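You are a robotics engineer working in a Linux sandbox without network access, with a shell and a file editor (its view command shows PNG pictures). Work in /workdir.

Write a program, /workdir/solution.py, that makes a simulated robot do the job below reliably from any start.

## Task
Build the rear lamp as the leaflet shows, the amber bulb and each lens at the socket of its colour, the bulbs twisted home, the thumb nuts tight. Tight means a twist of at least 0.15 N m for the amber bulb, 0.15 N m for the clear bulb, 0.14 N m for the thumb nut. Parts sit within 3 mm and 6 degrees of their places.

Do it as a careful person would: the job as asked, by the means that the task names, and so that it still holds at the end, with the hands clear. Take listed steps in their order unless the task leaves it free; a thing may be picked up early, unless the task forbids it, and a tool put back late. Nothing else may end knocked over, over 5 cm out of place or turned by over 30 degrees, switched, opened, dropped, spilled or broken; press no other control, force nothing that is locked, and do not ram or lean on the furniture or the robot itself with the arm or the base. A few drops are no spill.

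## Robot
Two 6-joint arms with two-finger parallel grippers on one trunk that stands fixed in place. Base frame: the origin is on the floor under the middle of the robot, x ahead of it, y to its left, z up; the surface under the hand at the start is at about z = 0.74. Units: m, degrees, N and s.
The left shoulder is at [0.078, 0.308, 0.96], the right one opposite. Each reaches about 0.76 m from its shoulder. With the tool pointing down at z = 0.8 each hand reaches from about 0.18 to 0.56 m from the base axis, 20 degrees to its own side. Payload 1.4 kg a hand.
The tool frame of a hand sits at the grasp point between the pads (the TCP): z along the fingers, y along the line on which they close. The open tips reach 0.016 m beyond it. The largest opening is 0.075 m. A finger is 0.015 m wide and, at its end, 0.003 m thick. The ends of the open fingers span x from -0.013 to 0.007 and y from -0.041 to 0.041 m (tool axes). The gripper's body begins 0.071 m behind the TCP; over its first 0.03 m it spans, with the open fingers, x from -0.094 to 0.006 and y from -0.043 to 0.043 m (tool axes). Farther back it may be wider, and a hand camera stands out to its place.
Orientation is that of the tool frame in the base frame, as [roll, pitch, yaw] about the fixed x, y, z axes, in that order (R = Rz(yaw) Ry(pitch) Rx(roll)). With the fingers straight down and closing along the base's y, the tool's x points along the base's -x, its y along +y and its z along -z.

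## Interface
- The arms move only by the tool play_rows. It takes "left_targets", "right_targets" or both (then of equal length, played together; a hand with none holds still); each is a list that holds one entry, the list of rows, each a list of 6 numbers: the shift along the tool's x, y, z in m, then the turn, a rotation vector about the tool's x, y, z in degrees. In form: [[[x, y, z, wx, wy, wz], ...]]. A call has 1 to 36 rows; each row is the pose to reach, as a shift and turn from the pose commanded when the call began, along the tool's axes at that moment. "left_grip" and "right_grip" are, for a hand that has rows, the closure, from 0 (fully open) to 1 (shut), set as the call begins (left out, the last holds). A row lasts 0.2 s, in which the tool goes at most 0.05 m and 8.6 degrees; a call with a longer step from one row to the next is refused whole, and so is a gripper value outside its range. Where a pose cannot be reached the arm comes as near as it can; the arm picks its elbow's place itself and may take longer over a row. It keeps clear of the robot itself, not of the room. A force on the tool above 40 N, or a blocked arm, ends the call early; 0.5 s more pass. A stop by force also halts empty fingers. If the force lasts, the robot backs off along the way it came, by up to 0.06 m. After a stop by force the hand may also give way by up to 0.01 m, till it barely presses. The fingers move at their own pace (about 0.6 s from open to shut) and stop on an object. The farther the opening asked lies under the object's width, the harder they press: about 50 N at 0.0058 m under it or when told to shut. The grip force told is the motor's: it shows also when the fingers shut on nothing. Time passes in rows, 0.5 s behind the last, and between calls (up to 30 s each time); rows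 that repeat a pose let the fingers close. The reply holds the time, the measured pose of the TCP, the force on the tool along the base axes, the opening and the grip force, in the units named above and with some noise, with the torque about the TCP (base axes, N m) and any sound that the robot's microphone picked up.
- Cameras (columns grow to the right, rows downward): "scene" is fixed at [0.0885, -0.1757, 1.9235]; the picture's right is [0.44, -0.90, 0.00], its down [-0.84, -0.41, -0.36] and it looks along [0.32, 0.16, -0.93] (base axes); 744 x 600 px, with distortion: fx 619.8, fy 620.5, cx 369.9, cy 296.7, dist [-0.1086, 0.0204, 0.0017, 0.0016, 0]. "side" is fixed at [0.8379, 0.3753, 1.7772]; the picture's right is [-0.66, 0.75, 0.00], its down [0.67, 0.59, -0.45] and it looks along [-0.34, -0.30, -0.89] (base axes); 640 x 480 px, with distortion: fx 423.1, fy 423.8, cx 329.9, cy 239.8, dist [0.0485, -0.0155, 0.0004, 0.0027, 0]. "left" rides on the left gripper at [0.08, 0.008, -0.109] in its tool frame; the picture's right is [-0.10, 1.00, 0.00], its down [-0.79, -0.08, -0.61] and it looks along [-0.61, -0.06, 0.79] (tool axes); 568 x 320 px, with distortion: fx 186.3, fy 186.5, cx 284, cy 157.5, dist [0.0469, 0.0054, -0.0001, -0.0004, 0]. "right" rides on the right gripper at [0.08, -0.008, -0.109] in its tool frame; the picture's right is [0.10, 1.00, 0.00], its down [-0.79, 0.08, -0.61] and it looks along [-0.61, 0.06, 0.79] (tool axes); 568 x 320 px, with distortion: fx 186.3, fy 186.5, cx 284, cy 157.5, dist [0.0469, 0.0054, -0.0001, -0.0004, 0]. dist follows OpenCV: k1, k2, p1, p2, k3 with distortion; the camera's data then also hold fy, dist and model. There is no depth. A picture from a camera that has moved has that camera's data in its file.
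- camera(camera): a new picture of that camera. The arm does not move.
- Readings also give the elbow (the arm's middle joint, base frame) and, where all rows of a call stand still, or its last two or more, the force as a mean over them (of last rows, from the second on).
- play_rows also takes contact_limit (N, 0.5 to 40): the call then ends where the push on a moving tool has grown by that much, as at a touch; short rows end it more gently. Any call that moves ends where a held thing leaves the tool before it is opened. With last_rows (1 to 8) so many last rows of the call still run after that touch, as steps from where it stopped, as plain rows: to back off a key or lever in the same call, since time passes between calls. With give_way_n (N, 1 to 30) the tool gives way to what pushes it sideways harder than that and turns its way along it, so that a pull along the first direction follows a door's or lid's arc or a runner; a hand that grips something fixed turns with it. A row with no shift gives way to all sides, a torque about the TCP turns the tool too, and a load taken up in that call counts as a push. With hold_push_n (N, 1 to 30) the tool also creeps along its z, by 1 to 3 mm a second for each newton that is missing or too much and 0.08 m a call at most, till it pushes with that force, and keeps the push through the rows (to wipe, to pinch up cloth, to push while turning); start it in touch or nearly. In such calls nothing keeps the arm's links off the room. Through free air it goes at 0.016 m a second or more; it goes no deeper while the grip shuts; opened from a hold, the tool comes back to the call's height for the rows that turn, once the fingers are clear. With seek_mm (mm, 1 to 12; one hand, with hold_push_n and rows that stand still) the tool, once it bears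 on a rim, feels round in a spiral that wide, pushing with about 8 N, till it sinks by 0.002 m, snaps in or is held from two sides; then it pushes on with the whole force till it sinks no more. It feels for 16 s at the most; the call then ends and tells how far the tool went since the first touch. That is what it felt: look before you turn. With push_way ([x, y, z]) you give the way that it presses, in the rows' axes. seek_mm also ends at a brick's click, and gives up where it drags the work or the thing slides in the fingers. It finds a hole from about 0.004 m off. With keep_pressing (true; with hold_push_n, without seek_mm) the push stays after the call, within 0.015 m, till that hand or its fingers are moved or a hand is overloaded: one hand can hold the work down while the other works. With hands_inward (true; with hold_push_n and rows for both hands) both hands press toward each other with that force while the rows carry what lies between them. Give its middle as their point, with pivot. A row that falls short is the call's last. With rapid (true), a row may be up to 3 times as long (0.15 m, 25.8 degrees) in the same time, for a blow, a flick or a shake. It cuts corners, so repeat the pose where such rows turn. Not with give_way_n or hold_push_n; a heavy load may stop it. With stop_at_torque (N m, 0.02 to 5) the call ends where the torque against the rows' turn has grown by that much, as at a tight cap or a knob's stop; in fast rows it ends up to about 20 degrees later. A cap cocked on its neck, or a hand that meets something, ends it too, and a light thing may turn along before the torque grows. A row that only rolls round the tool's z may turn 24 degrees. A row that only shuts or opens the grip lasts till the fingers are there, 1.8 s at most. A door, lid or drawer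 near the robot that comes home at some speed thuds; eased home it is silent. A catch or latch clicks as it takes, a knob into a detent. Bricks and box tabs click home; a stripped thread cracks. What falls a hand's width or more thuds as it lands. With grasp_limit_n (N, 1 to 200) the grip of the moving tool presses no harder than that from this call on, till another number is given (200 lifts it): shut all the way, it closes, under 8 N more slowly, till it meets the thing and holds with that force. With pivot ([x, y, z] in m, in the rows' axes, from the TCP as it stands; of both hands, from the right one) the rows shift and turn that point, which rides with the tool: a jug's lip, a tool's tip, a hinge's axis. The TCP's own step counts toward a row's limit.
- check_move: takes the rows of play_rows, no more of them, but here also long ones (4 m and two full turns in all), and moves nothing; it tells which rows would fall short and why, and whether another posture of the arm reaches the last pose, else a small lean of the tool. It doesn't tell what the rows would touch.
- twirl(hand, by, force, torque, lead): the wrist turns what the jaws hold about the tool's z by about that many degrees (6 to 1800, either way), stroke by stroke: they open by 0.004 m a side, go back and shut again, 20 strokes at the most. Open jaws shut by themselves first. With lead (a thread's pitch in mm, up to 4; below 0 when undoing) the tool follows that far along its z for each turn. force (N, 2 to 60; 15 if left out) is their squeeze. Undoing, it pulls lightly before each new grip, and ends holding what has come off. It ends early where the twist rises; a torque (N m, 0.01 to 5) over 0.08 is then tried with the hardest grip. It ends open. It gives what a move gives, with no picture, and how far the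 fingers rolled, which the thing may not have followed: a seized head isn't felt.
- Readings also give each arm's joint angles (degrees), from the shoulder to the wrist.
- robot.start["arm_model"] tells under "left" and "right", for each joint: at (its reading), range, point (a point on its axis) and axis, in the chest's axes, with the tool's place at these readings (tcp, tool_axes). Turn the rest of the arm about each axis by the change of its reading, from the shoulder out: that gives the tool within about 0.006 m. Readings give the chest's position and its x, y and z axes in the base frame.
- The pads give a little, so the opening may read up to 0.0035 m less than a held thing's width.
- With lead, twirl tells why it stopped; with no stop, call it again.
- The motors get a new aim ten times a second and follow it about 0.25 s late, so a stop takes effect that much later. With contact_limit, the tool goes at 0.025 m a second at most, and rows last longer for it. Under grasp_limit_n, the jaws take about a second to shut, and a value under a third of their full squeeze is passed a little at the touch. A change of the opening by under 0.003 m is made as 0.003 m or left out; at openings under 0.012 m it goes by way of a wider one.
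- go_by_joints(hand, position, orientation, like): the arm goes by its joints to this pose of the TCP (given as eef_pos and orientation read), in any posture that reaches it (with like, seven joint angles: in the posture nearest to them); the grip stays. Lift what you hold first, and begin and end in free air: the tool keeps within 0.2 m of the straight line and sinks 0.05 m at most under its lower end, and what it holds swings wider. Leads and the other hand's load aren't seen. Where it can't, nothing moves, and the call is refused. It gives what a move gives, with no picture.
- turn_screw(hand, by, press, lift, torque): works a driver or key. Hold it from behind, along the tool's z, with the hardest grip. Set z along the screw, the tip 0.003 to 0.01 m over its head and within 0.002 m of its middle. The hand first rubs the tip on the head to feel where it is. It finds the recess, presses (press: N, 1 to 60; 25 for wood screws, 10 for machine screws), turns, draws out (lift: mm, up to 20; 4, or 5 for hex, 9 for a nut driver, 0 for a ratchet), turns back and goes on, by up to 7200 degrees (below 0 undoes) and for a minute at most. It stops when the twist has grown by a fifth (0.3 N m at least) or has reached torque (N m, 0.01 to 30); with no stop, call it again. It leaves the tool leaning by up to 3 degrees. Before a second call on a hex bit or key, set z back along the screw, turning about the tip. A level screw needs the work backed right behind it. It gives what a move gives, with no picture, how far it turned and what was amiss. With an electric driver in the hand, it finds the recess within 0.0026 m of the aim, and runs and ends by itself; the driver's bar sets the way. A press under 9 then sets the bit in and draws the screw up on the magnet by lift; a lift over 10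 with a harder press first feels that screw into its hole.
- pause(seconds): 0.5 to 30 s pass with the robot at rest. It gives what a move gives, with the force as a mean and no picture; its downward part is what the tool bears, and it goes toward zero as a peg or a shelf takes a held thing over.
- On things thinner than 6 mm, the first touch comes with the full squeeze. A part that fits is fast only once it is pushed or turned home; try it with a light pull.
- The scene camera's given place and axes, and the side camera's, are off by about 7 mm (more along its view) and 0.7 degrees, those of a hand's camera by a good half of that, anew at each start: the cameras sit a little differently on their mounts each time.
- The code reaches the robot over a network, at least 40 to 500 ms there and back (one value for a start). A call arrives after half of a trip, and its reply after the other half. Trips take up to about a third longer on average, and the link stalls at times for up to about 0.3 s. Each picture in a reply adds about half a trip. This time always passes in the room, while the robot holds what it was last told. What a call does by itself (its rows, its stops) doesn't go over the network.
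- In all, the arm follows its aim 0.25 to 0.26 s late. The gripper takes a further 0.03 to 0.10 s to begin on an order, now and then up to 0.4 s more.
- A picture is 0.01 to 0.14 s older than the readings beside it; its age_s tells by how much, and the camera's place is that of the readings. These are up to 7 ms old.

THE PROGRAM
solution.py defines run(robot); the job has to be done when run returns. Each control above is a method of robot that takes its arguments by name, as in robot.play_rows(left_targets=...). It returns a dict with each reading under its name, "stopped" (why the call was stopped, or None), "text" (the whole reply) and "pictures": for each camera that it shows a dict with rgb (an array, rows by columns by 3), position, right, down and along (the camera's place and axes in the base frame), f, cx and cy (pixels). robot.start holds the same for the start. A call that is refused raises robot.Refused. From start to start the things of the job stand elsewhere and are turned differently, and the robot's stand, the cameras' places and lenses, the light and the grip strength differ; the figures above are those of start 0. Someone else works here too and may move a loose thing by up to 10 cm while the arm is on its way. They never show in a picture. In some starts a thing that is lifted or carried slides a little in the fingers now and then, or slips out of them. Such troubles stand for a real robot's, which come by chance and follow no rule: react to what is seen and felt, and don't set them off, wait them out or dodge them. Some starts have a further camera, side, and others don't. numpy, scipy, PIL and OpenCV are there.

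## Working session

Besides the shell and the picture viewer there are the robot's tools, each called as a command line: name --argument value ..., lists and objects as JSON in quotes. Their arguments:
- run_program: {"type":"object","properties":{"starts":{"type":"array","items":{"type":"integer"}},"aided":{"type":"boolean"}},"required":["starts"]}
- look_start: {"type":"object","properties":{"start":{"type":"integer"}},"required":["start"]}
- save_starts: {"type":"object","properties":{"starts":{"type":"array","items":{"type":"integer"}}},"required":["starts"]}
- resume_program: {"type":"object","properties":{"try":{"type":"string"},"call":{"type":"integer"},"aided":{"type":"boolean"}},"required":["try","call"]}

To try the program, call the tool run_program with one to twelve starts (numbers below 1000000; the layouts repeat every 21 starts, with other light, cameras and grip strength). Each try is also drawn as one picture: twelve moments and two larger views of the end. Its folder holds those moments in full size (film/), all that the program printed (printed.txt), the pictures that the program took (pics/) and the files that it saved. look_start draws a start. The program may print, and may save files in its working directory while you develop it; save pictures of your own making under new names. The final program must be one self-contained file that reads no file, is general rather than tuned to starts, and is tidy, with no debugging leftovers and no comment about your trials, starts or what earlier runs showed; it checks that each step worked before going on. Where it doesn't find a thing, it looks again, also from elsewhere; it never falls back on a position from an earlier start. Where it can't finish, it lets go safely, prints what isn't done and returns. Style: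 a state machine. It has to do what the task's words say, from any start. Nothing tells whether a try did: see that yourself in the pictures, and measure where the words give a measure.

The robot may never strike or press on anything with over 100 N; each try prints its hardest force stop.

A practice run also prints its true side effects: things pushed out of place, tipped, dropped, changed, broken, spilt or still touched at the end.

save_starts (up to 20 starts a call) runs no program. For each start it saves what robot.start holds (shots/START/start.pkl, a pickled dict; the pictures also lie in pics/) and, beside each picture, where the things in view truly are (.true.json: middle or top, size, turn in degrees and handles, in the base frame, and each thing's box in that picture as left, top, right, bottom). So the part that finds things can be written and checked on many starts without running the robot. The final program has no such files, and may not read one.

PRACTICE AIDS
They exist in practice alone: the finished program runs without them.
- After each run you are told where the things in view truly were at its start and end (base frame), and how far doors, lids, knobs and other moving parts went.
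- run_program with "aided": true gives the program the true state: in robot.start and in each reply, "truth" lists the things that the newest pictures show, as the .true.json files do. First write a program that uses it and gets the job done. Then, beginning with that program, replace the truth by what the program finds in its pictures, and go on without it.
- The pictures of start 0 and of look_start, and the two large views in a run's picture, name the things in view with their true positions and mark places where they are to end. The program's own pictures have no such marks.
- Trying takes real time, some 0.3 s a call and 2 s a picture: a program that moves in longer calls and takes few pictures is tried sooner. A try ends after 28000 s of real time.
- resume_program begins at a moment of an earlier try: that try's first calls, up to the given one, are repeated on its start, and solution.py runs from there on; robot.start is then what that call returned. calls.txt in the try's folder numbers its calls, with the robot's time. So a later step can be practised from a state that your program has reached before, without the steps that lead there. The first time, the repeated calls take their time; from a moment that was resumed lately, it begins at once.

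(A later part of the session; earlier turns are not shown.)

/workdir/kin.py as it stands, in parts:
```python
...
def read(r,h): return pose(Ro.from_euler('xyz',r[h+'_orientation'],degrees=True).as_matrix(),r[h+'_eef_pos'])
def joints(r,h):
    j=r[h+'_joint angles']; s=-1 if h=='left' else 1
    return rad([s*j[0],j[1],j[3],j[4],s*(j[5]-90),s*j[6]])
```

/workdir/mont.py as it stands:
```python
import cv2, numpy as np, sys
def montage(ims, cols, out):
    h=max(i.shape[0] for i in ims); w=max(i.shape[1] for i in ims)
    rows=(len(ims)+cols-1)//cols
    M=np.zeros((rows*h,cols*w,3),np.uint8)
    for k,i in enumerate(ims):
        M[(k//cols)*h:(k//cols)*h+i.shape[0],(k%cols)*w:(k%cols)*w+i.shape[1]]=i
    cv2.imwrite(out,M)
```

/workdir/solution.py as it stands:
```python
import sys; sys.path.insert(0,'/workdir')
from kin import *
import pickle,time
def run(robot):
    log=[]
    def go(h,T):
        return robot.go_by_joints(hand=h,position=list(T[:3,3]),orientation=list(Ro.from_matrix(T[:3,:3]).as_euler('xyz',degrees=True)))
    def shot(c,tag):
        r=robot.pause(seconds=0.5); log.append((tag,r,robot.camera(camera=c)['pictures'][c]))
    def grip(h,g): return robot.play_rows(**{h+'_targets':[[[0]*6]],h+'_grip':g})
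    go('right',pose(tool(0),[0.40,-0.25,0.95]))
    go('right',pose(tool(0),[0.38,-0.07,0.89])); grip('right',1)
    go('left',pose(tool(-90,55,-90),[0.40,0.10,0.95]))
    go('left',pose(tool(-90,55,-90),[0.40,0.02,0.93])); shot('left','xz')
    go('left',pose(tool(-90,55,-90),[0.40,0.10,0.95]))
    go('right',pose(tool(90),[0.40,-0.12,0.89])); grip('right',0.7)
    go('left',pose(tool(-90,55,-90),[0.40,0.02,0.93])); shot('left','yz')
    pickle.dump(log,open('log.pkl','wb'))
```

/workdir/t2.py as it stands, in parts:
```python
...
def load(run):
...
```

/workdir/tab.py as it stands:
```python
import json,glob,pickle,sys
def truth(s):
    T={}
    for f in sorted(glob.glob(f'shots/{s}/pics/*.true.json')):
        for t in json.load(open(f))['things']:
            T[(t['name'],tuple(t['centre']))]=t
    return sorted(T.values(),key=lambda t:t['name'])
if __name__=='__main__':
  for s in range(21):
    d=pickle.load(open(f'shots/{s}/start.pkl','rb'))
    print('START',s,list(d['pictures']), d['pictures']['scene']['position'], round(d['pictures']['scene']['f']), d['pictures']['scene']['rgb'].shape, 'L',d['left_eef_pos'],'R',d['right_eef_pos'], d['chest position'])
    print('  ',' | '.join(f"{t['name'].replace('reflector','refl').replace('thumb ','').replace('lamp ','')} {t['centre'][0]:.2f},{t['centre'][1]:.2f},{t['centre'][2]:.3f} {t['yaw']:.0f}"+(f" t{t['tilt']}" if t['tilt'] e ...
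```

View /workdir/v/m1.png

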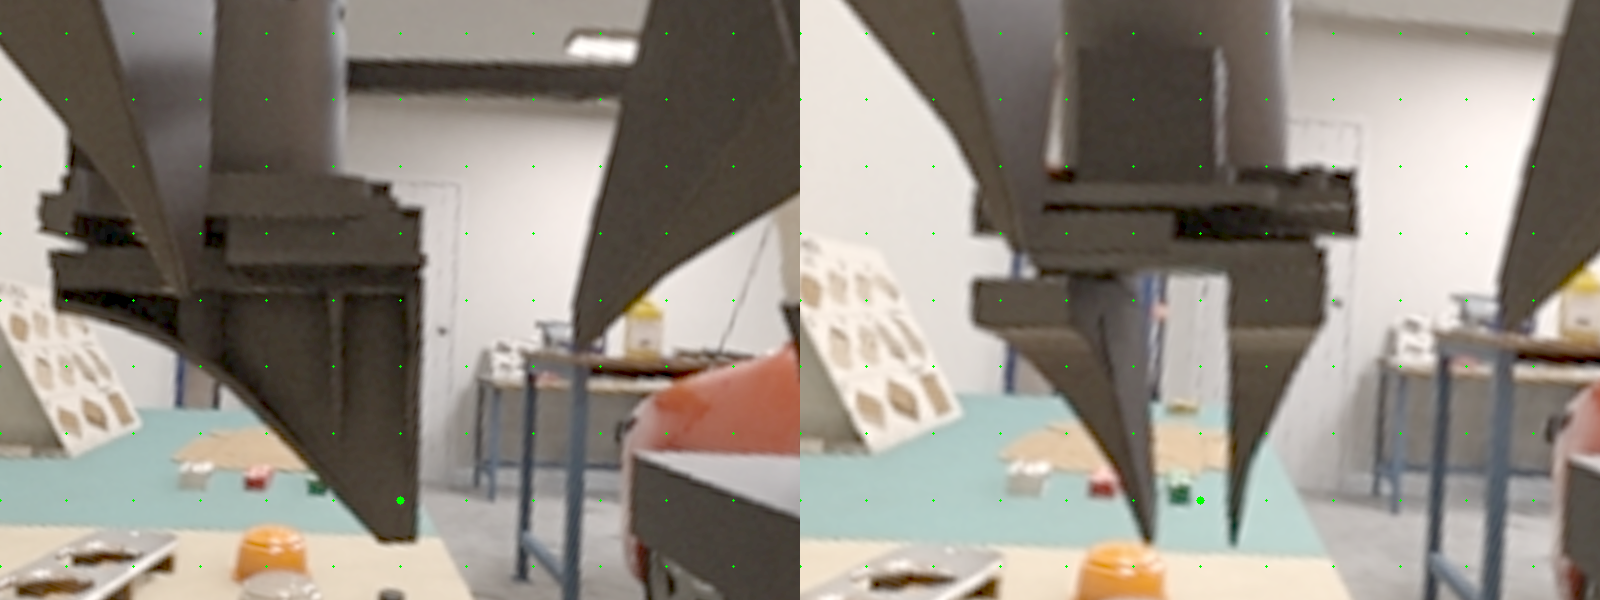

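```bash
cd /workdir; mkdir -p src
cat > src/p1_geom.py <<'E'
"""Builds the rear lamp: reflectors, bulbs, seal, lenses, bezel and thumb nuts, in the leaflet's order."""
import itertools

import cv2
import numpy as np
from scipy.ndimage import map_coordinates
from scipy.spatial.transform import Rotation

# ---------------------------------------------------------------- geometry

MM = 0.001
BENCH = 0.74
UP = np.array([0.0, 0.0, 1.0])
rad, deg, norm = np.radians, np.degrees, np.linalg.norm


def rot(v):
    return cv2.Rodrigues(np.asarray(v, float))[0]


def rotvec(R):
    return Rotation.from_matrix(R).as_rotvec()


def rot_x(a):
    c, s = np.cos(a), np.sin(a)
    return np.array([[1, 0, 0], [0, c, -s], [0, s, c]])


def rot_y(a):
    c, s = np.cos(a), np.sin(a)
    return np.array([[c, 0, s], [0, 1, 0], [-s, 0, c]])


def rot_z(a):
    c, s = np.cos(a), np.sin(a)
    return np.array([[c, -s, 0], [s, c, 0], [0, 0, 1]])


def pose(R=np.eye(3), p=(0, 0, 0)):
    T = np.eye(4)
    T[:3, :3], T[:3, 3] = R, p
    return T


def shift(x=0.0, y=0.0, z=0.0):
    return pose(p=(x, y, z))


def on_bench(x, y, yaw=0.0, height=0.0):
    return pose(rot_z(yaw), (x, y, BENCH + height))


def inv(T):
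    return pose(T[:3, :3].T, -T[:3, :3].T @ T[:3, 3])


def apply(T, P):
    return np.asarray(P, float) @ T[:3, :3].T + T[:3, 3]


def moved(T, d):
    """T shifted by d[:3] and turned about its own origin by d[3:], both in base axes."""
    return pose(rot(d[3:]) @ T[:3, :3], T[:3, 3] + d[:3])


def gap(A, B):
    """The d for which moved(A, d) is B."""
    return np.r_[B[:3, 3] - A[:3, 3], rotvec(B[:3, :3] @ A[:3, :3].T)]


def lever(r):
    """Carries a small shift and turn to a point that lies r from its centre."""
    A = np.eye(6)
    A[:3, 3:] = [[0, r[2], -r[1]], [-r[2], 0, r[0]], [r[1], -r[0], 0]]
    return A


def unit(v):
    return v / (norm(v, axis=-1, keepdims=True) + 1e-12)


def heading(v):
    return np.arctan2(v[1], v[0])


def wrap(a):
    return (a + np.pi) % (2 * np.pi) - np.pi


def tilt_of(T):
    return np.arccos(np.clip(T[2, 2], -1, 1))


def spread(xy, z, tilt, yaw):
    """Covariance of a pose from its standard deviations in mm and degrees."""
    return np.diag(np.r_[xy * MM, xy * MM, z * MM, rad([tilt, tilt, yaw])] ** 2)


# ---------------------------------------------------------------- kinematics

HANDS = ("left", "right")
SIDE = {"left": 1, "right": -1}
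ARM_BASE = {hand: np.array([0.06, 0.3 * SIDE[hand], 0.96]) for hand in HANDS}
SHOULDER, UPPER_ARM, FOREARM, WRIST, ELBOW_BEND = 0.02, 0.264, 0.25224, 0.074, rad(13.763)
WRIST_TO_TCP = np.array([0.044, 0.0, 0.1663])
JOINT_LOW = rad([-145, -85, 21, -85, -85, -115])
JOINT_HIGH = rad([145, 115, 170, 86, 85, 115])
OPENING = 0.075


def forward(hand, q):
    """Nominal tool pose, and the places of shoulder, elbow and both wrist joints."""
    R = rot_z(q[0])
    shoulder = ARM_BASE[hand] + R[:, 0] * SHOULDER
    elbow = shoulder + (R @ rot_y(q[1]))[:, 2] * UPPER_ARM
    pitch = elbow + (R @ rot_y(q[1] + q[2] - ELBOW_BEND))[:, 2] * FOREARM
    R = R @ rot_y(q[1] + q[2] + q[3])
    wrist = pitch + R[:, 2] * WRIST
    R = R @ rot_x(q[4]) @ rot_z(q[5])
    return pose(R, wrist + R @ WRIST_TO_TCP), (shoulder, elbow, pitch, wrist)


def inverse(hand, T):
    """Nominal joint angles for a tool pose, or None beyond the arm's length."""
    R = T[:3, :3]
    w = T[:3, 3] - R @ WRIST_TO_TCP - ARM_BASE[hand]
    swing = heading(w)
    M = rot_z(-swing) @ R
    pitch = np.arctan2(M[0, 2], M[2, 2]) % (2 * np.pi)
    x = np.hypot(w[0], w[1]) - SHOULDER - WRIST * np.sin(pitch)
    z = w[2] - WRIST * np.cos(pitch)
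    c = (x * x + z * z - UPPER_ARM ** 2 - FOREARM ** 2) / (2 * UPPER_ARM * FOREARM)
    if abs(c) > 1:
        return None
    bend = np.arccos(c)
    lift = np.arctan2(x, z) - np.arctan2(FOREARM * np.sin(bend), UPPER_ARM + FOREARM * c)
    elbow = bend + ELBOW_BEND
    return np.array([swing, lift, elbow, pitch - lift - elbow,
                     np.arcsin(np.clip(-M[1, 2], -1, 1)), np.arctan2(M[1, 0], M[1, 1])])


def pointing_down(yaw, lean=0.0, towards=0.0):
    """Tool axes with the camera looking along yaw, and the fingers leant by lean towards a heading."""
    axis = np.array([np.sin(towards), -np.cos(towards), 0.0])
    return rot(axis * lean) @ rot_z(yaw) @ np.diag([-1.0, 1.0, -1.0])


E
cat > src/p2_shapes.py <<'E'
# ---------------------------------------------------------------- shapes

# How the inside of an edge differs from its outside in a picture.
DARK, BRIGHT, BLUE, WARM, ANY = range(5)


def edge_set(points, steps, outward, tone):
    """Rows of: point, step along the edge, direction out of the material, tone."""
    return np.c_[points, steps, outward, np.full(len(points), tone)]


def circle(r, z, tone, x=0.0, inward=False):
    n = int(np.clip(2 * np.pi * r / (2 * MM), 16, 64))
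    a = np.arange(n) * 2 * np.pi / n
    out = np.c_[np.cos(a), np.sin(a), 0 * a]
    return edge_set(out * r + (x, 0, z), np.cross(UP, out) * 2 * np.pi * r / n, -out if inward else out, tone)


class Lathe:
    """A solid of revolution about z; its profile is rows of radius and height in mm, from the foot up."""

    def __init__(self, profile, tone=None, rings=(), hides=True):
        self.r, self.z = np.array(profile, float).T * MM
        self.tone, self.hides = tone, hides
        self.rings = [circle(r * MM, z * MM, t, inward=inward) for r, z, t, inward in rings]
        self.centre = np.array([0, 0, (self.z[0] + self.z[-1]) / 2])
        self.radius = np.hypot(self.r.max(), np.ptp(self.z) / 2)
        self.cloud = np.vstack([circle(r, z, 0)[::2, :3] for r, z in zip(self.r, self.z)])

    def distance(self, P):
        z = P[..., 2]
        side = np.hypot(P[..., 0], P[..., 1]) - np.interp(z, self.z, self.r)
        return np.maximum(side, np.maximum(self.z[0] - z, z - self.z[-1]))

    def edges(self, eye):
        return np.vstack(self.rings + (self.silhouette(eye) if self.tone is not None else []) + [np.zeros((0, 10))])

    def silhouette(self, eye):
        faces = np.vstack([(0, -1), unit(np.c_[np.diff(self.z), -np.diff(self.r)]), (0, 1)])
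        found = []
        for i, (r, z) in enumerate(zip(self.r, self.z)):
            below, above = faces[i], faces[i + 1]
            if below[0] * above[1] - below[1] * above[0] > 0:
                E = circle(r, z, self.tone)
                sight = np.c_[E[:, 6:8] @ eye[:2] - r, np.full(len(E), eye[2] - z)]
                mean = unit(below + above)
                E[:, 6:9] = E[:, 6:9] * mean[0] + UP * mean[1]
                found.append(E[(sight @ below) * (sight @ above) < 0])
            if i + 1 < len(self.r) and above[0] > 0.05:
                c = (r - above[1] * (eye[2] - z) / above[0]) / (norm(eye[:2]) + 1e-9)
                for a in heading(eye) + np.arccos(c) * np.array([1, -1]) if abs(c) < 1 else ():
                    out = np.array([np.cos(a), np.sin(a), 0])
                    span = out * (self.r[i + 1] - r) + UP * (self.z[i + 1] - z)
                    n = int(np.ceil(norm(span) / (2 * MM)))
                    points = out * r + UP * z + np.outer((np.arange(n) + 0.5) / n, span)
                    normal = out * above[0] + UP * above[1]
                    found.append(edge_set(points, np.tile(span / n, (n, 1)), np.tile(normal, (n, 1)), self.tone))
        return found


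class Slab:
    """A plate with round corners and round holes along its length (mm). Its outline is seen at its
    top edge or, where foot is set and the wall faces the eye, at its foot."""

    def __init__(self, length, width, corner, height, tone=None, holes=(), foot=True, top=None):
        self.half = np.array([length, width]) / 2 * MM
        self.corner, self.height, self.foot, self.hides = corner * MM, height * MM, foot, True
        self.top = self.height if top is None else top * MM
        self.holes = [(x * MM, r * MM) for x, r, _ in holes]
        self.centre = np.array([0, 0, self.height / 2])
        self.radius = norm(np.r_[self.half, self.height / 2])
        rim = self.outline(0 if tone is None else tone)
        self.cloud = np.vstack([rim[::3, :3], rim[::3, :3] + UP * self.height])
        self.rim = np.vstack([rim[:0 if tone is None else None]]
                             + [circle(r * MM, 0, t, x * MM, True) for x, r, t in holes if t is not None])

    def outline(self, tone):
        arc = circle(self.corner, 0, tone)
        arc = arc[np.abs(arc[:, 6:8]).min(1) > 0.01]
        arc[:, :2] += np.sign(arc[:, 6:8]) * (self.half - self.corner)
        found = [arc]
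        for axis, sign in itertools.product((0, 1), (1, -1)):
            span = 2 * (self.half[axis] - self.corner)
            n = int(np.ceil(span / (4 * MM)))
            along, out = np.eye(3)[axis], sign * np.eye(3)[1 - axis]
            points = np.outer((np.arange(n) + 0.5) / n - 0.5, along * span) + out * self.half[1 - axis]
            found.append(edge_set(points, np.tile(along * span / n, (n, 1)), np.tile(out, (n, 1)), tone))
        return np.vstack(found)

    def distance(self, P):
        d = np.abs(P[..., :2]) - (self.half - self.corner)
        side = norm(np.maximum(d, 0), axis=-1) + np.minimum(d.max(-1), 0) - self.corner
        for x, r in self.holes:
            side = np.maximum(side, r - np.hypot(P[..., 0] - x, P[..., 1]))
        return np.maximum(side, np.maximum(-P[..., 2], P[..., 2] - self.height))

    def edges(self, eye):
        E = self.rim.copy()
        faces_eye = ((eye - E[:, :3]) * E[:, 6:9]).sum(1) > 0
        E[:, 2] = np.where(faces_eye & self.foot, 0, self.top)
        return E


PITCH, STUD_X = 74, 138
SOCKET_X = {"amber": -PITCH * MM, "red": 0.0, "clear": PITCH * MM}
HOUSING_TOP, SOCKET_TOP, STUD_TOP = 28 * MM, 26.5 * MM, 49 * MM
GLOBE = 37 * MM


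def openings(r, tone, stud_r=None, stud_tone=None):
    return ([(x, r, tone) for x in (-PITCH, 0, PITCH)]
            + [(x, stud_r, stud_tone) for x in (-STUD_X, STUD_X) if stud_r])


def lens_shape(tone):
    return Lathe([(33, 0), (33, 3), (29, 3.1), (27, 27), (24, 28), (23, 32), (17, 35), (6, 38)], tone)


def bulb_shape(tone):
    return Lathe([(7.5, 0), (7.5, 18), (7.7, 21), (9.6, 27), (12.2, 32.5), (13, 37), (12.3, 41.2), (10.2, 45),
                  (7, 48), (3, 49.7)], tone)


HOUSING = Slab(306, 80, 25, 28, DARK, openings(22, None))
SOCKET = Lathe([(11, 0), (11, 26.5)], rings=[(11.1, 26.5, BRIGHT, False), (7.5, 26.5, BRIGHT, True)])
STUD = Lathe([(3, 33), (3, 47.5), (2, 49)], BRIGHT)
GLAND = Slab(16, 14, 2, 20)
REFLECTOR = Lathe([(15, 0), (22, 22.9), (26.8, 23), (26.8, 32)], rings=[(25.5, 32, DARK, False)])
SEAL = Slab(306, 80, 25, 2, BLUE, openings(27.2, BLUE, 7, BLUE))
BEZEL = Slab(306, 80, 25, 6, ANY, openings(30.2, ANY, 4), foot=False, top=4.5)
LENS = {"amber": lens_shape(WARM), "red": lens_shape(WARM), "clear": lens_shape(ANY)}
BULB = {"amber": bulb_shape(WARM), "clear": bulb_shape(ANY)}
NUT = Lathe([(9.7, 0), (9.7, 14)], DARK)
BULB_BLOCK = Slab(170, 40, 4, 16, WARM, [(x, 8.5, DARK) for x in (-55, 0, 55)])
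REFLECTOR_BLOCK = Slab(236, 50, 6, 8, WARM)
PEG = Lathe([(11, 0), (11, 14)])

# A finger, level by level from its tip: z, the x of its sloping back, and its thickness (mm).
FINGER = np.array([(16, -7, 2.2), (8, -13, 3.8), (0, -19, 6), (-10, -28, 8.5), (-20, -38, 11), (-30, -47, 14.5),
                   (-40, -57, 18.5), (-50, -72, 24), (-58, -94, 28), (-71, -94, 28)]) * MM
FINGER_FRONT = 6.5 * MM


def finger_corners(width, sign, levels=FINGER):
    return np.array([[(x, sign * (width / 2 + t), z) for x in (FINGER_FRONT, back) for t in (0, thick)]
                     for z, back, thick in levels])


class Fingers:
    """The outline that the open fingers show to their own camera, in the tool frame."""
    hides = False

    def __init__(self, width):
        z = np.arange(14, -30, -2) * MM
        back, thick = (np.interp(-z, -FINGER[:, 0], FINGER[:, k]) for k in (1, 2))
        found = []
        for sign in (1, -1):
            inner = np.c_[back, np.full(len(z), sign * width / 2), z]
            outer = np.c_[np.full(len(z), FINGER_FRONT), sign * (width / 2 + thick), z]
            for line, out in ((inner, -sign), (outer, sign)):
                found.append(edge_set(line, np.gradient(line, axis=0), np.tile((0, out, 0), (len(z), 1)), DARK))
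        self.outline = np.vstack(found)

    def edges(self, eye):
        return self.outline


E
cat > src/p3_vision.py <<'E'
# ---------------------------------------------------------------- seeing

class View:
    """A picture with its camera. T is the best estimate of the camera's pose."""

    def __init__(self, picture):
        self.rgb = np.ascontiguousarray(picture["rgb"])
        self.height, self.width = self.rgb.shape[:2]
        self.focal = np.array([picture["f"], picture.get("fy", picture["f"])])
        self.centre = np.array([picture["cx"], picture["cy"]])
        self.dist = np.array(picture.get("dist", np.zeros(5)), float)
        u, _, v = np.linalg.svd(np.c_[picture["right"], picture["down"], picture["along"]])
        self.told = pose(u @ v, picture["position"])
        self.T = self.told
        self.blind = np.zeros((self.height, self.width), np.uint8)
        self.lab = cv2.cvtColor(self.rgb.astype(np.float32) / 255, cv2.COLOR_RGB2Lab)
        light, a, b = cv2.split(self.lab)
        value = self.rgb.max(2).astype(np.float32)
        # Scaled so that a plain edge steps by one or more. The last three together are the tone ANY.
        self.tones = np.stack([-light / 10, value / 25, -b / 9, (a + 0.6 * b) / 12, light / 8, a / 4, b / 4])
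        self.slopes = {}

    def pixels(self, P):
        depth = np.maximum(P[..., 2], 1e-3)
        x, y = np.clip(P[..., 0] / depth, -2, 2), np.clip(P[..., 1] / depth, -2, 2)
        k1, k2, p1, p2, k3 = self.dist
        r2 = x * x + y * y
        f = 1 + r2 * (k1 + r2 * (k2 + r2 * k3))
        return np.stack([x * f + 2 * p1 * x * y + p2 * (r2 + 2 * x * x),
                         y * f + p1 * (r2 + 2 * y * y) + 2 * p2 * x * y], -1) * self.focal + self.centre

    def project(self, P):
        return self.pixels(apply(inv(self.T), P))

    def shows(self, P, border=3):
        """Whether points lie in the picture and clear of the gripper."""
        C = apply(inv(self.T), P)
        u = self.pixels(C)
        inside = (C[:, 2] > 0.02) & (u >= border).all(1) & (u < (self.width - border, self.height - border)).all(1)
        i = np.where(inside[:, None], u + 0.5, 0).astype(int)
        return inside & (self.blind[i[:, 1], i[:, 0]] == 0)

    def blank(self, P, margin):
        hull = cv2.convexHull(np.round(self.project(P)).astype(np.int32))
        cv2.fillConvexPoly(self.blind, hull, 1)
        cv2.polylines(self.blind, [hull], True, 1, 2 * margin + 1)

    def slope(self, blur):
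        """Gradients of the tones, scaled so that a step of one gives one at any blur."""
        if blur not in self.slopes:
            soft = np.stack([cv2.GaussianBlur(t, (0, 0), blur) for t in self.tones])
            self.slopes[blur] = np.stack(np.gradient(soft, axis=(2, 1)), -1) * np.float32(2.5 * np.hypot(blur, 1))
        return self.slopes[blur]


class Contour:
    """The visible edges of a set of parts at the pose T: where they fall in the picture, and how they move."""

    def __init__(self, view, parts, T, others=()):
        eye = view.T[:3, 3]
        placed = [(shape, T @ offset) for shape, offset in parts]
        found = []
        for shape, A in placed:
            E = shape.edges(apply(inv(A), eye))
            found.append(np.c_[apply(A, E[:, :3]), E[:, 3:6] @ A[:3, :3].T, E[:, 6:9] @ A[:3, :3].T, E[:, 9]])
        E = np.vstack(found)
        E = E[view.shows(E[:, :3])]
        E = E[~hidden(E[:, :3], eye, placed + list(others))]
        self.points, self.tone = E[:, :3], E[:, 9].astype(int)
        self.at = view.project(self.points)
        step = view.project(self.points + E[:, 3:6]) - self.at
        normal = unit(np.c_[step[:, 1], -step[:, 0]])
        outward = view.project(self.points + E[:, 6:9] * 1e-4) - self.at
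        self.normal = normal * np.sign((normal * outward).sum(1))[:, None]
        self.weight = np.minimum(norm(step, axis=1) / 2, 2)
        slide = np.stack([view.project(self.points + e * 1e-5) - self.at for e in np.eye(3)], -1) / 1e-5
        self.flow = np.concatenate([slide, np.cross((self.points - T[:3, 3])[:, None], slide)], -1)

    def match(self, view, reach):
        """For each point, the distance along its normal to the best edge, and whether there is one."""
        s = np.arange(-reach - 1, reach + 1.01, 0.5)
        along = np.c_[-self.normal[:, 1], self.normal[:, 0]]
        X = (self.at[:, None, None] + s[:, None, None] * self.normal[:, None, None]
             + np.array([-0.8, 0, 0.8])[:, None] * along[:, None, None])
        steps = np.zeros((len(X), len(s) - 4))
        for tone in np.unique(self.tone):
            rows = self.tone == tone
            images = view.tones[tone:] if tone == ANY else view.tones[tone:tone + 1]
            v = np.array([map_coordinates(t, [X[rows, ..., 1], X[rows, ..., 0]], order=1, mode="nearest").mean(-1)
                          for t in images])
            d = v[..., :-4] - v[..., 4:]
            steps[rows] = norm(d, axis=0) if tone == ANY else d[0]
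        s = s[2:-2]
        peaks = np.zeros(steps.shape, bool)
        peaks[:, 1:-1] = (steps[:, 1:-1] >= steps[:, :-2]) & (steps[:, 1:-1] > steps[:, 2:])
        merit = np.where(peaks, np.sqrt(np.maximum(steps, 0)) * np.exp(-0.5 * (s / reach) ** 2), 0)
        k, i = np.clip(merit.argmax(1), 1, len(s) - 2), np.arange(len(X))
        before, best, after = steps[i, k - 1], steps[i, k], steps[i, k + 1]
        fine = np.clip(0.5 * (before - after) / np.minimum(before - 2 * best + after, -1e-6), -0.5, 0.5)
        return s[k] + 0.5 * fine, (merit.max(1) > 0) & (best > 0.3)


def hidden(P, eye, placed):
    """Which points are hidden from the eye by the placed shapes."""
    sight = unit(eye - P)
    out = np.zeros(len(P), bool)
    for shape, A in placed:
        if not shape.hides:
            continue
        to_centre = apply(A, shape.centre) - P
        nearest = (to_centre * sight).sum(1)
        i = np.nonzero(~out & (norm(np.cross(to_centre, sight), axis=1) < shape.radius) & (nearest > -shape.radius))[0]
        if len(i):
            first = np.maximum(nearest[i] - shape.radius, 2 * MM)
            t = first[:, None] + np.arange(0, 2 * shape.radius, 2.5 * MM)
            inside = shape.distance(apply(inv(A), P[i, None] + t[..., None] * sight[i, None])) < -0.3 * MM
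            out[i] = (inside & (t < norm(eye - P[i], axis=1)[:, None])).any(1)
    return out


def coarse_search(view, contour, cov):
    """Tries a grid of poses over the ways in which the contour is most unsure; gives the best and the grid's step."""
    pick = np.linspace(0, len(contour.at) - 1, min(len(contour.at), 110)).astype(int)
    at, normal, weight, tone = (a[pick] for a in (contour.at, contour.normal, contour.weight, contour.tone))
    root = np.linalg.cholesky(cov + 1e-14 * np.eye(6))
    flow = contour.flow[pick] @ root
    across = np.einsum("nk,nkj->nj", normal, flow) * np.sqrt(weight / weight.sum())[:, None]
    _, sizes, ways = np.linalg.svd(across, full_matrices=False)
    step = 1.0
    while np.prod(2 * np.floor(3 * sizes / step) + 1) > 12000:
        step *= 1.2
    axes = [np.arange(-n, n + 1) * step / max(size, 1e-9) for size, n in zip(sizes, np.floor(3 * sizes / step))]
    grid = np.stack(np.meshgrid(*axes), -1).reshape(-1, 6)
    grid = grid[norm(grid, axis=1) < 3.6] @ ways
    u = np.round(at + np.einsum("nkj,gj->gnk", flow, grid)).astype(int)
    x, y = np.clip(u[..., 0], 0, view.width - 1), np.clip(u[..., 1], 0, view.height - 1)
    slopes = view.slope(float(np.ceil(step * 1.4) / 2))
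    fall = -(slopes[tone, y, x] * normal).sum(-1)
    rows = tone == ANY
    if rows.any():
        fall[:, rows] = norm((slopes[ANY:, y[:, rows], x[:, rows]] * normal[rows]).sum(-1), axis=0)
    fall = np.clip(fall, -0.3, 4)
    merit = np.where(view.blind[y, x] | (x != u[..., 0]) | (y != u[..., 1]), 0.2, fall / (1 + np.abs(fall)))
    score = merit @ weight / weight.sum() - 0.004 * (grid ** 2).sum(1)
    return root @ grid[score.argmax()], step


class Sighting:
    """A pose fitted to a picture. fit is the share of the visible contour that lies on edges."""

    def __init__(self, T, information=None, fit=0.0, length=0.0):
        self.T, self.information, self.fit, self.length = T, information, fit, length

    def good(self, fit=0.55, length=10):
        return self.fit >= fit and self.length >= length


def locate(view, parts, T0, cov, others=()):
    """Fits the parts, expected at T0 with the covariance cov, to the edges of the picture."""
    T, step, window = T0, 1.0, cov
    for _ in range(2):
        contour = Contour(view, parts, T, others)
        if len(contour.at) < 8:
            return Sighting(T0)
        d, step = coarse_search(view, contour, window)
        T = moved(T, d)
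        if step < 1.5:
            break
        across = np.einsum("nk,nkj->nj", contour.normal, contour.flow)
        window = np.linalg.inv(np.linalg.inv(cov) + across.T @ across / len(across) / (1.5 * step) ** 2)
    # The seventh unknown is how many pixels the whole outline looks fatter than it is.
    prior = np.zeros((7, 7))
    prior[:6, :6], prior[6, 6] = np.linalg.inv(cov), 1 / 0.25 ** 2
    fat = 0.0
    for reach in (max(3.0, 2 * round(step)), 2.5, 2.0, 2.0):
        contour = Contour(view, parts, T, others)
        if len(contour.at) < 8:
            return Sighting(T0)
        miss, found = contour.match(view, reach)
        J = np.c_[np.einsum("nk,nkj->nj", contour.normal, contour.flow), np.ones(len(miss))]
        length = contour.weight.sum()
        trust = contour.weight * found * min(1, 40 / length) / 0.35 ** 2
        x, start = np.r_[np.zeros(6), fat], np.r_[gap(T0, T), 0]
        for _ in range(6):
            w = trust / (1 + ((miss - J @ x) / (reach / 4)) ** 2)
            data = J.T @ (J * w[:, None])
            x = np.linalg.solve(data + prior, J.T @ (w * miss) - prior @ start)
        T, fat = moved(T, x[:6]), x[6]
    information = data[:6, :6] - np.outer(data[:6, 6], data[:6, 6]) / (data[6, 6] + prior[6, 6])
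    fit = contour.weight[found & (np.abs(miss - J @ x) < 0.8)].sum() / length
    return Sighting(T, information, fit, length)


# ---------------------------------------------------------------- what is known

class Belief:
    """One Kalman filter over the errors of both arms, of the cameras and of the places of all things."""

    def __init__(self):
        self.cov = np.zeros((0, 0))
        self.slots = {}

    def reset(self, owner, cov):
        if owner not in self.slots:
            self.slots[owner] = slice(len(self.cov), len(self.cov) + len(cov))
            self.cov = np.pad(self.cov, (0, len(cov)))
        s = self.slots[owner]
        self.cov[s], self.cov[:, s] = 0, 0
        self.cov[s, s] = cov

    def loosen(self, owner, cov):
        self.cov[self.slots[owner], self.slots[owner]] += cov

    def fade(self, owner, keep, variance):
        s = self.slots[owner]
        self.cov[s] *= keep[:, None]
        self.cov[:, s] *= keep
        self.loosen(owner, np.diag((1 - keep ** 2) * variance))

    def rows(self, blocks):
        H = np.zeros((len(blocks[0][1]), len(self.cov)))
        for owner, block in blocks:
            H[:, self.slots[owner]] += block
        return H

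    def expected(self, blocks):
        """Covariance of an apparent pose that hangs on the given (owner, Jacobian) blocks."""
        H = self.rows(blocks)
        return H @ self.cov @ H.T + spread(0.15, 0.15, 0.1, 0.1)

    def learn(self, blocks, residual, information):
        """Moves all owners until residual() is gone, and takes in what the picture told."""
        weigh = np.linalg.inv(self.expected(blocks))
        link = self.cov @ self.rows(blocks).T
        for _ in range(2):
            change = link @ weigh @ residual()
            for owner, s in self.slots.items():
                owner.nudge(change[s])
        self.cov -= link @ (weigh - weigh @ np.linalg.inv(weigh + information) @ weigh) @ link.T
        self.cov = (self.cov + self.cov.T) / 2


class Thing:
    """A rigid set of (shape, offset) parts at the pose T."""

    def __init__(self, kind, parts, T, colour=None):
        self.kind, self.colour, self.T = kind, colour, T
        self.parts = parts if isinstance(parts, list) else [(parts, np.eye(4))]
        self.shape = self.parts[0][0]
        self.name = f"{colour} {kind}" if colour else kind

    def nudge(self, d):
        self.T = moved(self.T, d)

    def placed(self, T=None):
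        return [(shape, (self.T if T is None else T) @ offset) for shape, offset in self.parts]

    def cloud(self):
        return np.vstack([apply(offset, shape.cloud) for shape, offset in self.parts])

    def middle(self):
        return apply(self.T, self.shape.centre)


def housing_parts():
    return ([(HOUSING, np.eye(4)), (GLAND, shift(0.108, 0.047, 0.004))]
            + [(SOCKET, shift(x)) for x in SOCKET_X.values()] + [(STUD, shift(x * MM)) for x in (-STUD_X, STUD_X)])


E
cat > lib.py <<'E'
import glob
for f in sorted(glob.glob('/workdir/src/p*.py')): exec(compile(open(f).read(),f,'exec'),globals())
import pickle
from mont import montage
np.set_printoptions(precision=2,suppress=True,linewidth=200)
def overlay(view,sets,k=3,box=None):
    im=cv2.resize((255*(view.rgb[...,::-1]/255.)**0.75).astype(np.uint8),None,fx=k,fy=k,interpolation=cv2.INTER_CUBIC)
    for pts,col in sets:
        for u in pts: cv2.circle(im,tuple(np.round((u+0.5)*k-0.5).astype(int)),1 if k>2.5 else 0,col,-1)
    if box is not None:
        im=cv2.copyMakeBorder(im,600,600,600,600,0); x,y,w,h=[int(b*k) for b in box]; im=im[600+y-h:600+y+h,600+x-w:600+x+w]
    return im
E
cat > t11.py <<'E'
from lib import *
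import t2
out=pickle.load(open('t4.pkl','rb')); V=[]
for run in('0','21','42'):
    st,L=pickle.load(open(f'runs/005_start{run}/log.pkl','rb'))
    for h in HANDS:
        for l,o in zip([l for l in L if l[0]==h],out[run,h]):
            if o['nin']>150 and o['nin']>.8*o['ntot']: V.append((l[2]['pictures'][h],o['T'],o['M']))
def lying(x,y,yaw):
    R=rot_z(rad(yaw))@rot_x(rad(82)); return pose(R,np.array([x,y,.751])-R[:,2]*.025)
TH=[Thing('housing',housing_parts(),on_bench(.4634,-.1103,rad(172.8))),Thing('seal',SEAL,on_bench(.6495,.3061,rad(-89),.017)),Thing('bezel',BEZEL,on_bench(.584,-.3714,rad(-100.7),.017)),
 Thing('refl',REFLECTOR,on_bench(.479,.098)),Thing('refl',REFLECTOR,on_bench(.579,-.001)),Thing('lens',LENS['red'],on_bench(.444,-.245),'red'),Thing('lens',LENS['amber'],on_bench(.442,-.479),'amber'),Thing('lens',LENS['clear'],on_bench(.427,-.356),'clear'),
 Thing('nut',NUT,on_bench(.36,-.216)),Thing('bulb',BULB['amber'],lying(.326,.207,19),'amber'),Thing('bulb',BULB['clear'],lying(.314,.299,114),'clear'),Thing('bblock',BULB_BLOCK,on_bench(.3833,.2763,rad(-90))),Thing('rblock',REFLECTOR_BLOCK,on_bench(.4777,.3062,rad(-90)))]
def mk(p,T,M):
    v=View(p); v.T=T; tool=T@inv(M)
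    for s in(1,-1):
        c=apply(tool,finger_corners(.075,s))
        for a,b in zip(c,c[1:]): v.blank(np.vstack([a,b]),6)
    v.blank(apply(tool,list(itertools.product((-.094,.007),(-.05,.05),(-.07,-.1)))),6)
    return v
if __name__=='__main__':
  import time,sys
  rg=np.random.default_rng(0); ims=[]
  for t in TH:
    R=[]; t0=time.time(); best=(0,)
    for p,T,M in V:
        if norm(T[:3,3]-t.middle())>(.26 if t.shape.radius<.1 else .3): continue
        v=mk(p,T,M)
        if v.shows(apply(t.T,t.cloud())).mean()<(.95 if t.shape.radius<.1 else .5): continue
        cov=spread(5,1.5,.5,3); T0=moved(t.T,rg.multivariate_normal(np.zeros(6),cov))
        s=locate(v,t.parts,T0,cov,[x for o in TH if o is not t for x in o.placed()])
        R.append(np.r_[gap(t.T,s.T)[:3]*1e3,deg(gap(t.T,s.T)[5]),s.fit,s.length])
        if s.length>best[0]: best=(s.length,v,s)
        if len(R)>=30: break
    R=np.array(R)
    if not len(R): print(t.name,'none'); continue
    e=norm(R[:,:2]-np.median(R[:,:2],0),axis=1)
    print(t.name,len(R),np.median(R,0),'xy err p50,p90,max',np.percentile(e,[50,90,100]),'fit min',R[:,4].min().round(2),round((time.time()-t0)/len(R),2),'s')
    _,v,s=best; c=Contour(v,t.parts,s.T); m=c.at.mean(0); w=max(np.ptp(c.at,axis=0).max()*.58,20); k=190/w
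    ims.append(overlay(v,[(c.at,(0,255,0))],k,(m[0],m[1],w,w)))
  montage(ims,5,'v/m1.png')
E
python3 t11.py
```

```text
housing 30 [ -0.07   0.01  -0.3    0.01   0.95 314.77] xy err p50,p90,max [0.27 0.9  1.08] fit min 0.87 0.09 s
seal 14 [ -0.    -0.     0.04  -0.01   1.   317.44] xy err p50,p90,max [0.46 1.19 1.98] fit min 0.97 0.07 s
bezel 7 [ -0.16   0.11   0.02   0.     0.78 400.36] xy err p50,p90,max [0.31 0.52 0.52] fit min 0.74 0.11 s
refl 9 [-0.15  0.81 -3.52  2.83  0.86 88.99] xy err p50,p90,max [1.83 2.92 2.98] fit min 0.78 0.07 s
refl 10 [ 2.29  0.11 -2.43 -0.34  0.91 73.52] xy err p50,p90,max [0.83 4.3  6.08] fit min 0.69 0.04 s
red lens 30 [  0.75  -0.07  -0.92  -0.28   0.87 138.64] xy err p50,p90,max [0.71 1.56 4.3 ] fit min 0.37 0.05 s
amber lens 3 [  0.05   0.45   0.03  -0.59   0.81 145.68] xy err p50,p90,max [0.17 0.37 0.42] fit min 0.78 0.07 s
clear lens 16 [  1.18  -1.02   0.44  -0.35   0.83 136.07] xy err p50,p90,max [0.66 2.12 2.79] fit min 0.67 0.05 s
nut 26 [ 0.29 -0.21 -0.93 -0.51  0.93 37.26] xy err p50,p90,max [0.86 1.97 2.46] fit min 0.75 0.04 s
amber bulb 14 [-0.29 -0.02 -2.57 -7.85  0.48 79.34] xy err p50,p90,max [2.33 4.56 9.44] fit min 0.18 0.09 s
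clear bulb 11 [-0.57  0.17 -0.45 -7.67  0.61 82.06] xy err p50,p90,max [3.13 5.07 5.13] fit min 0.42 0.1 s
bblock 4 [  0.43  -0.32   0.36   0.08   0.75 257.45] xy err p50,p90,max [0.18 0.25 0.26] fit min 0.73 0.2 s
rblock 30 [  0.66  -0.12  -1.01  -0.05   1.   155.98] xy err p50,p90,max [0.92 3.19 4.65] fit min 0.84 0.05 s
```

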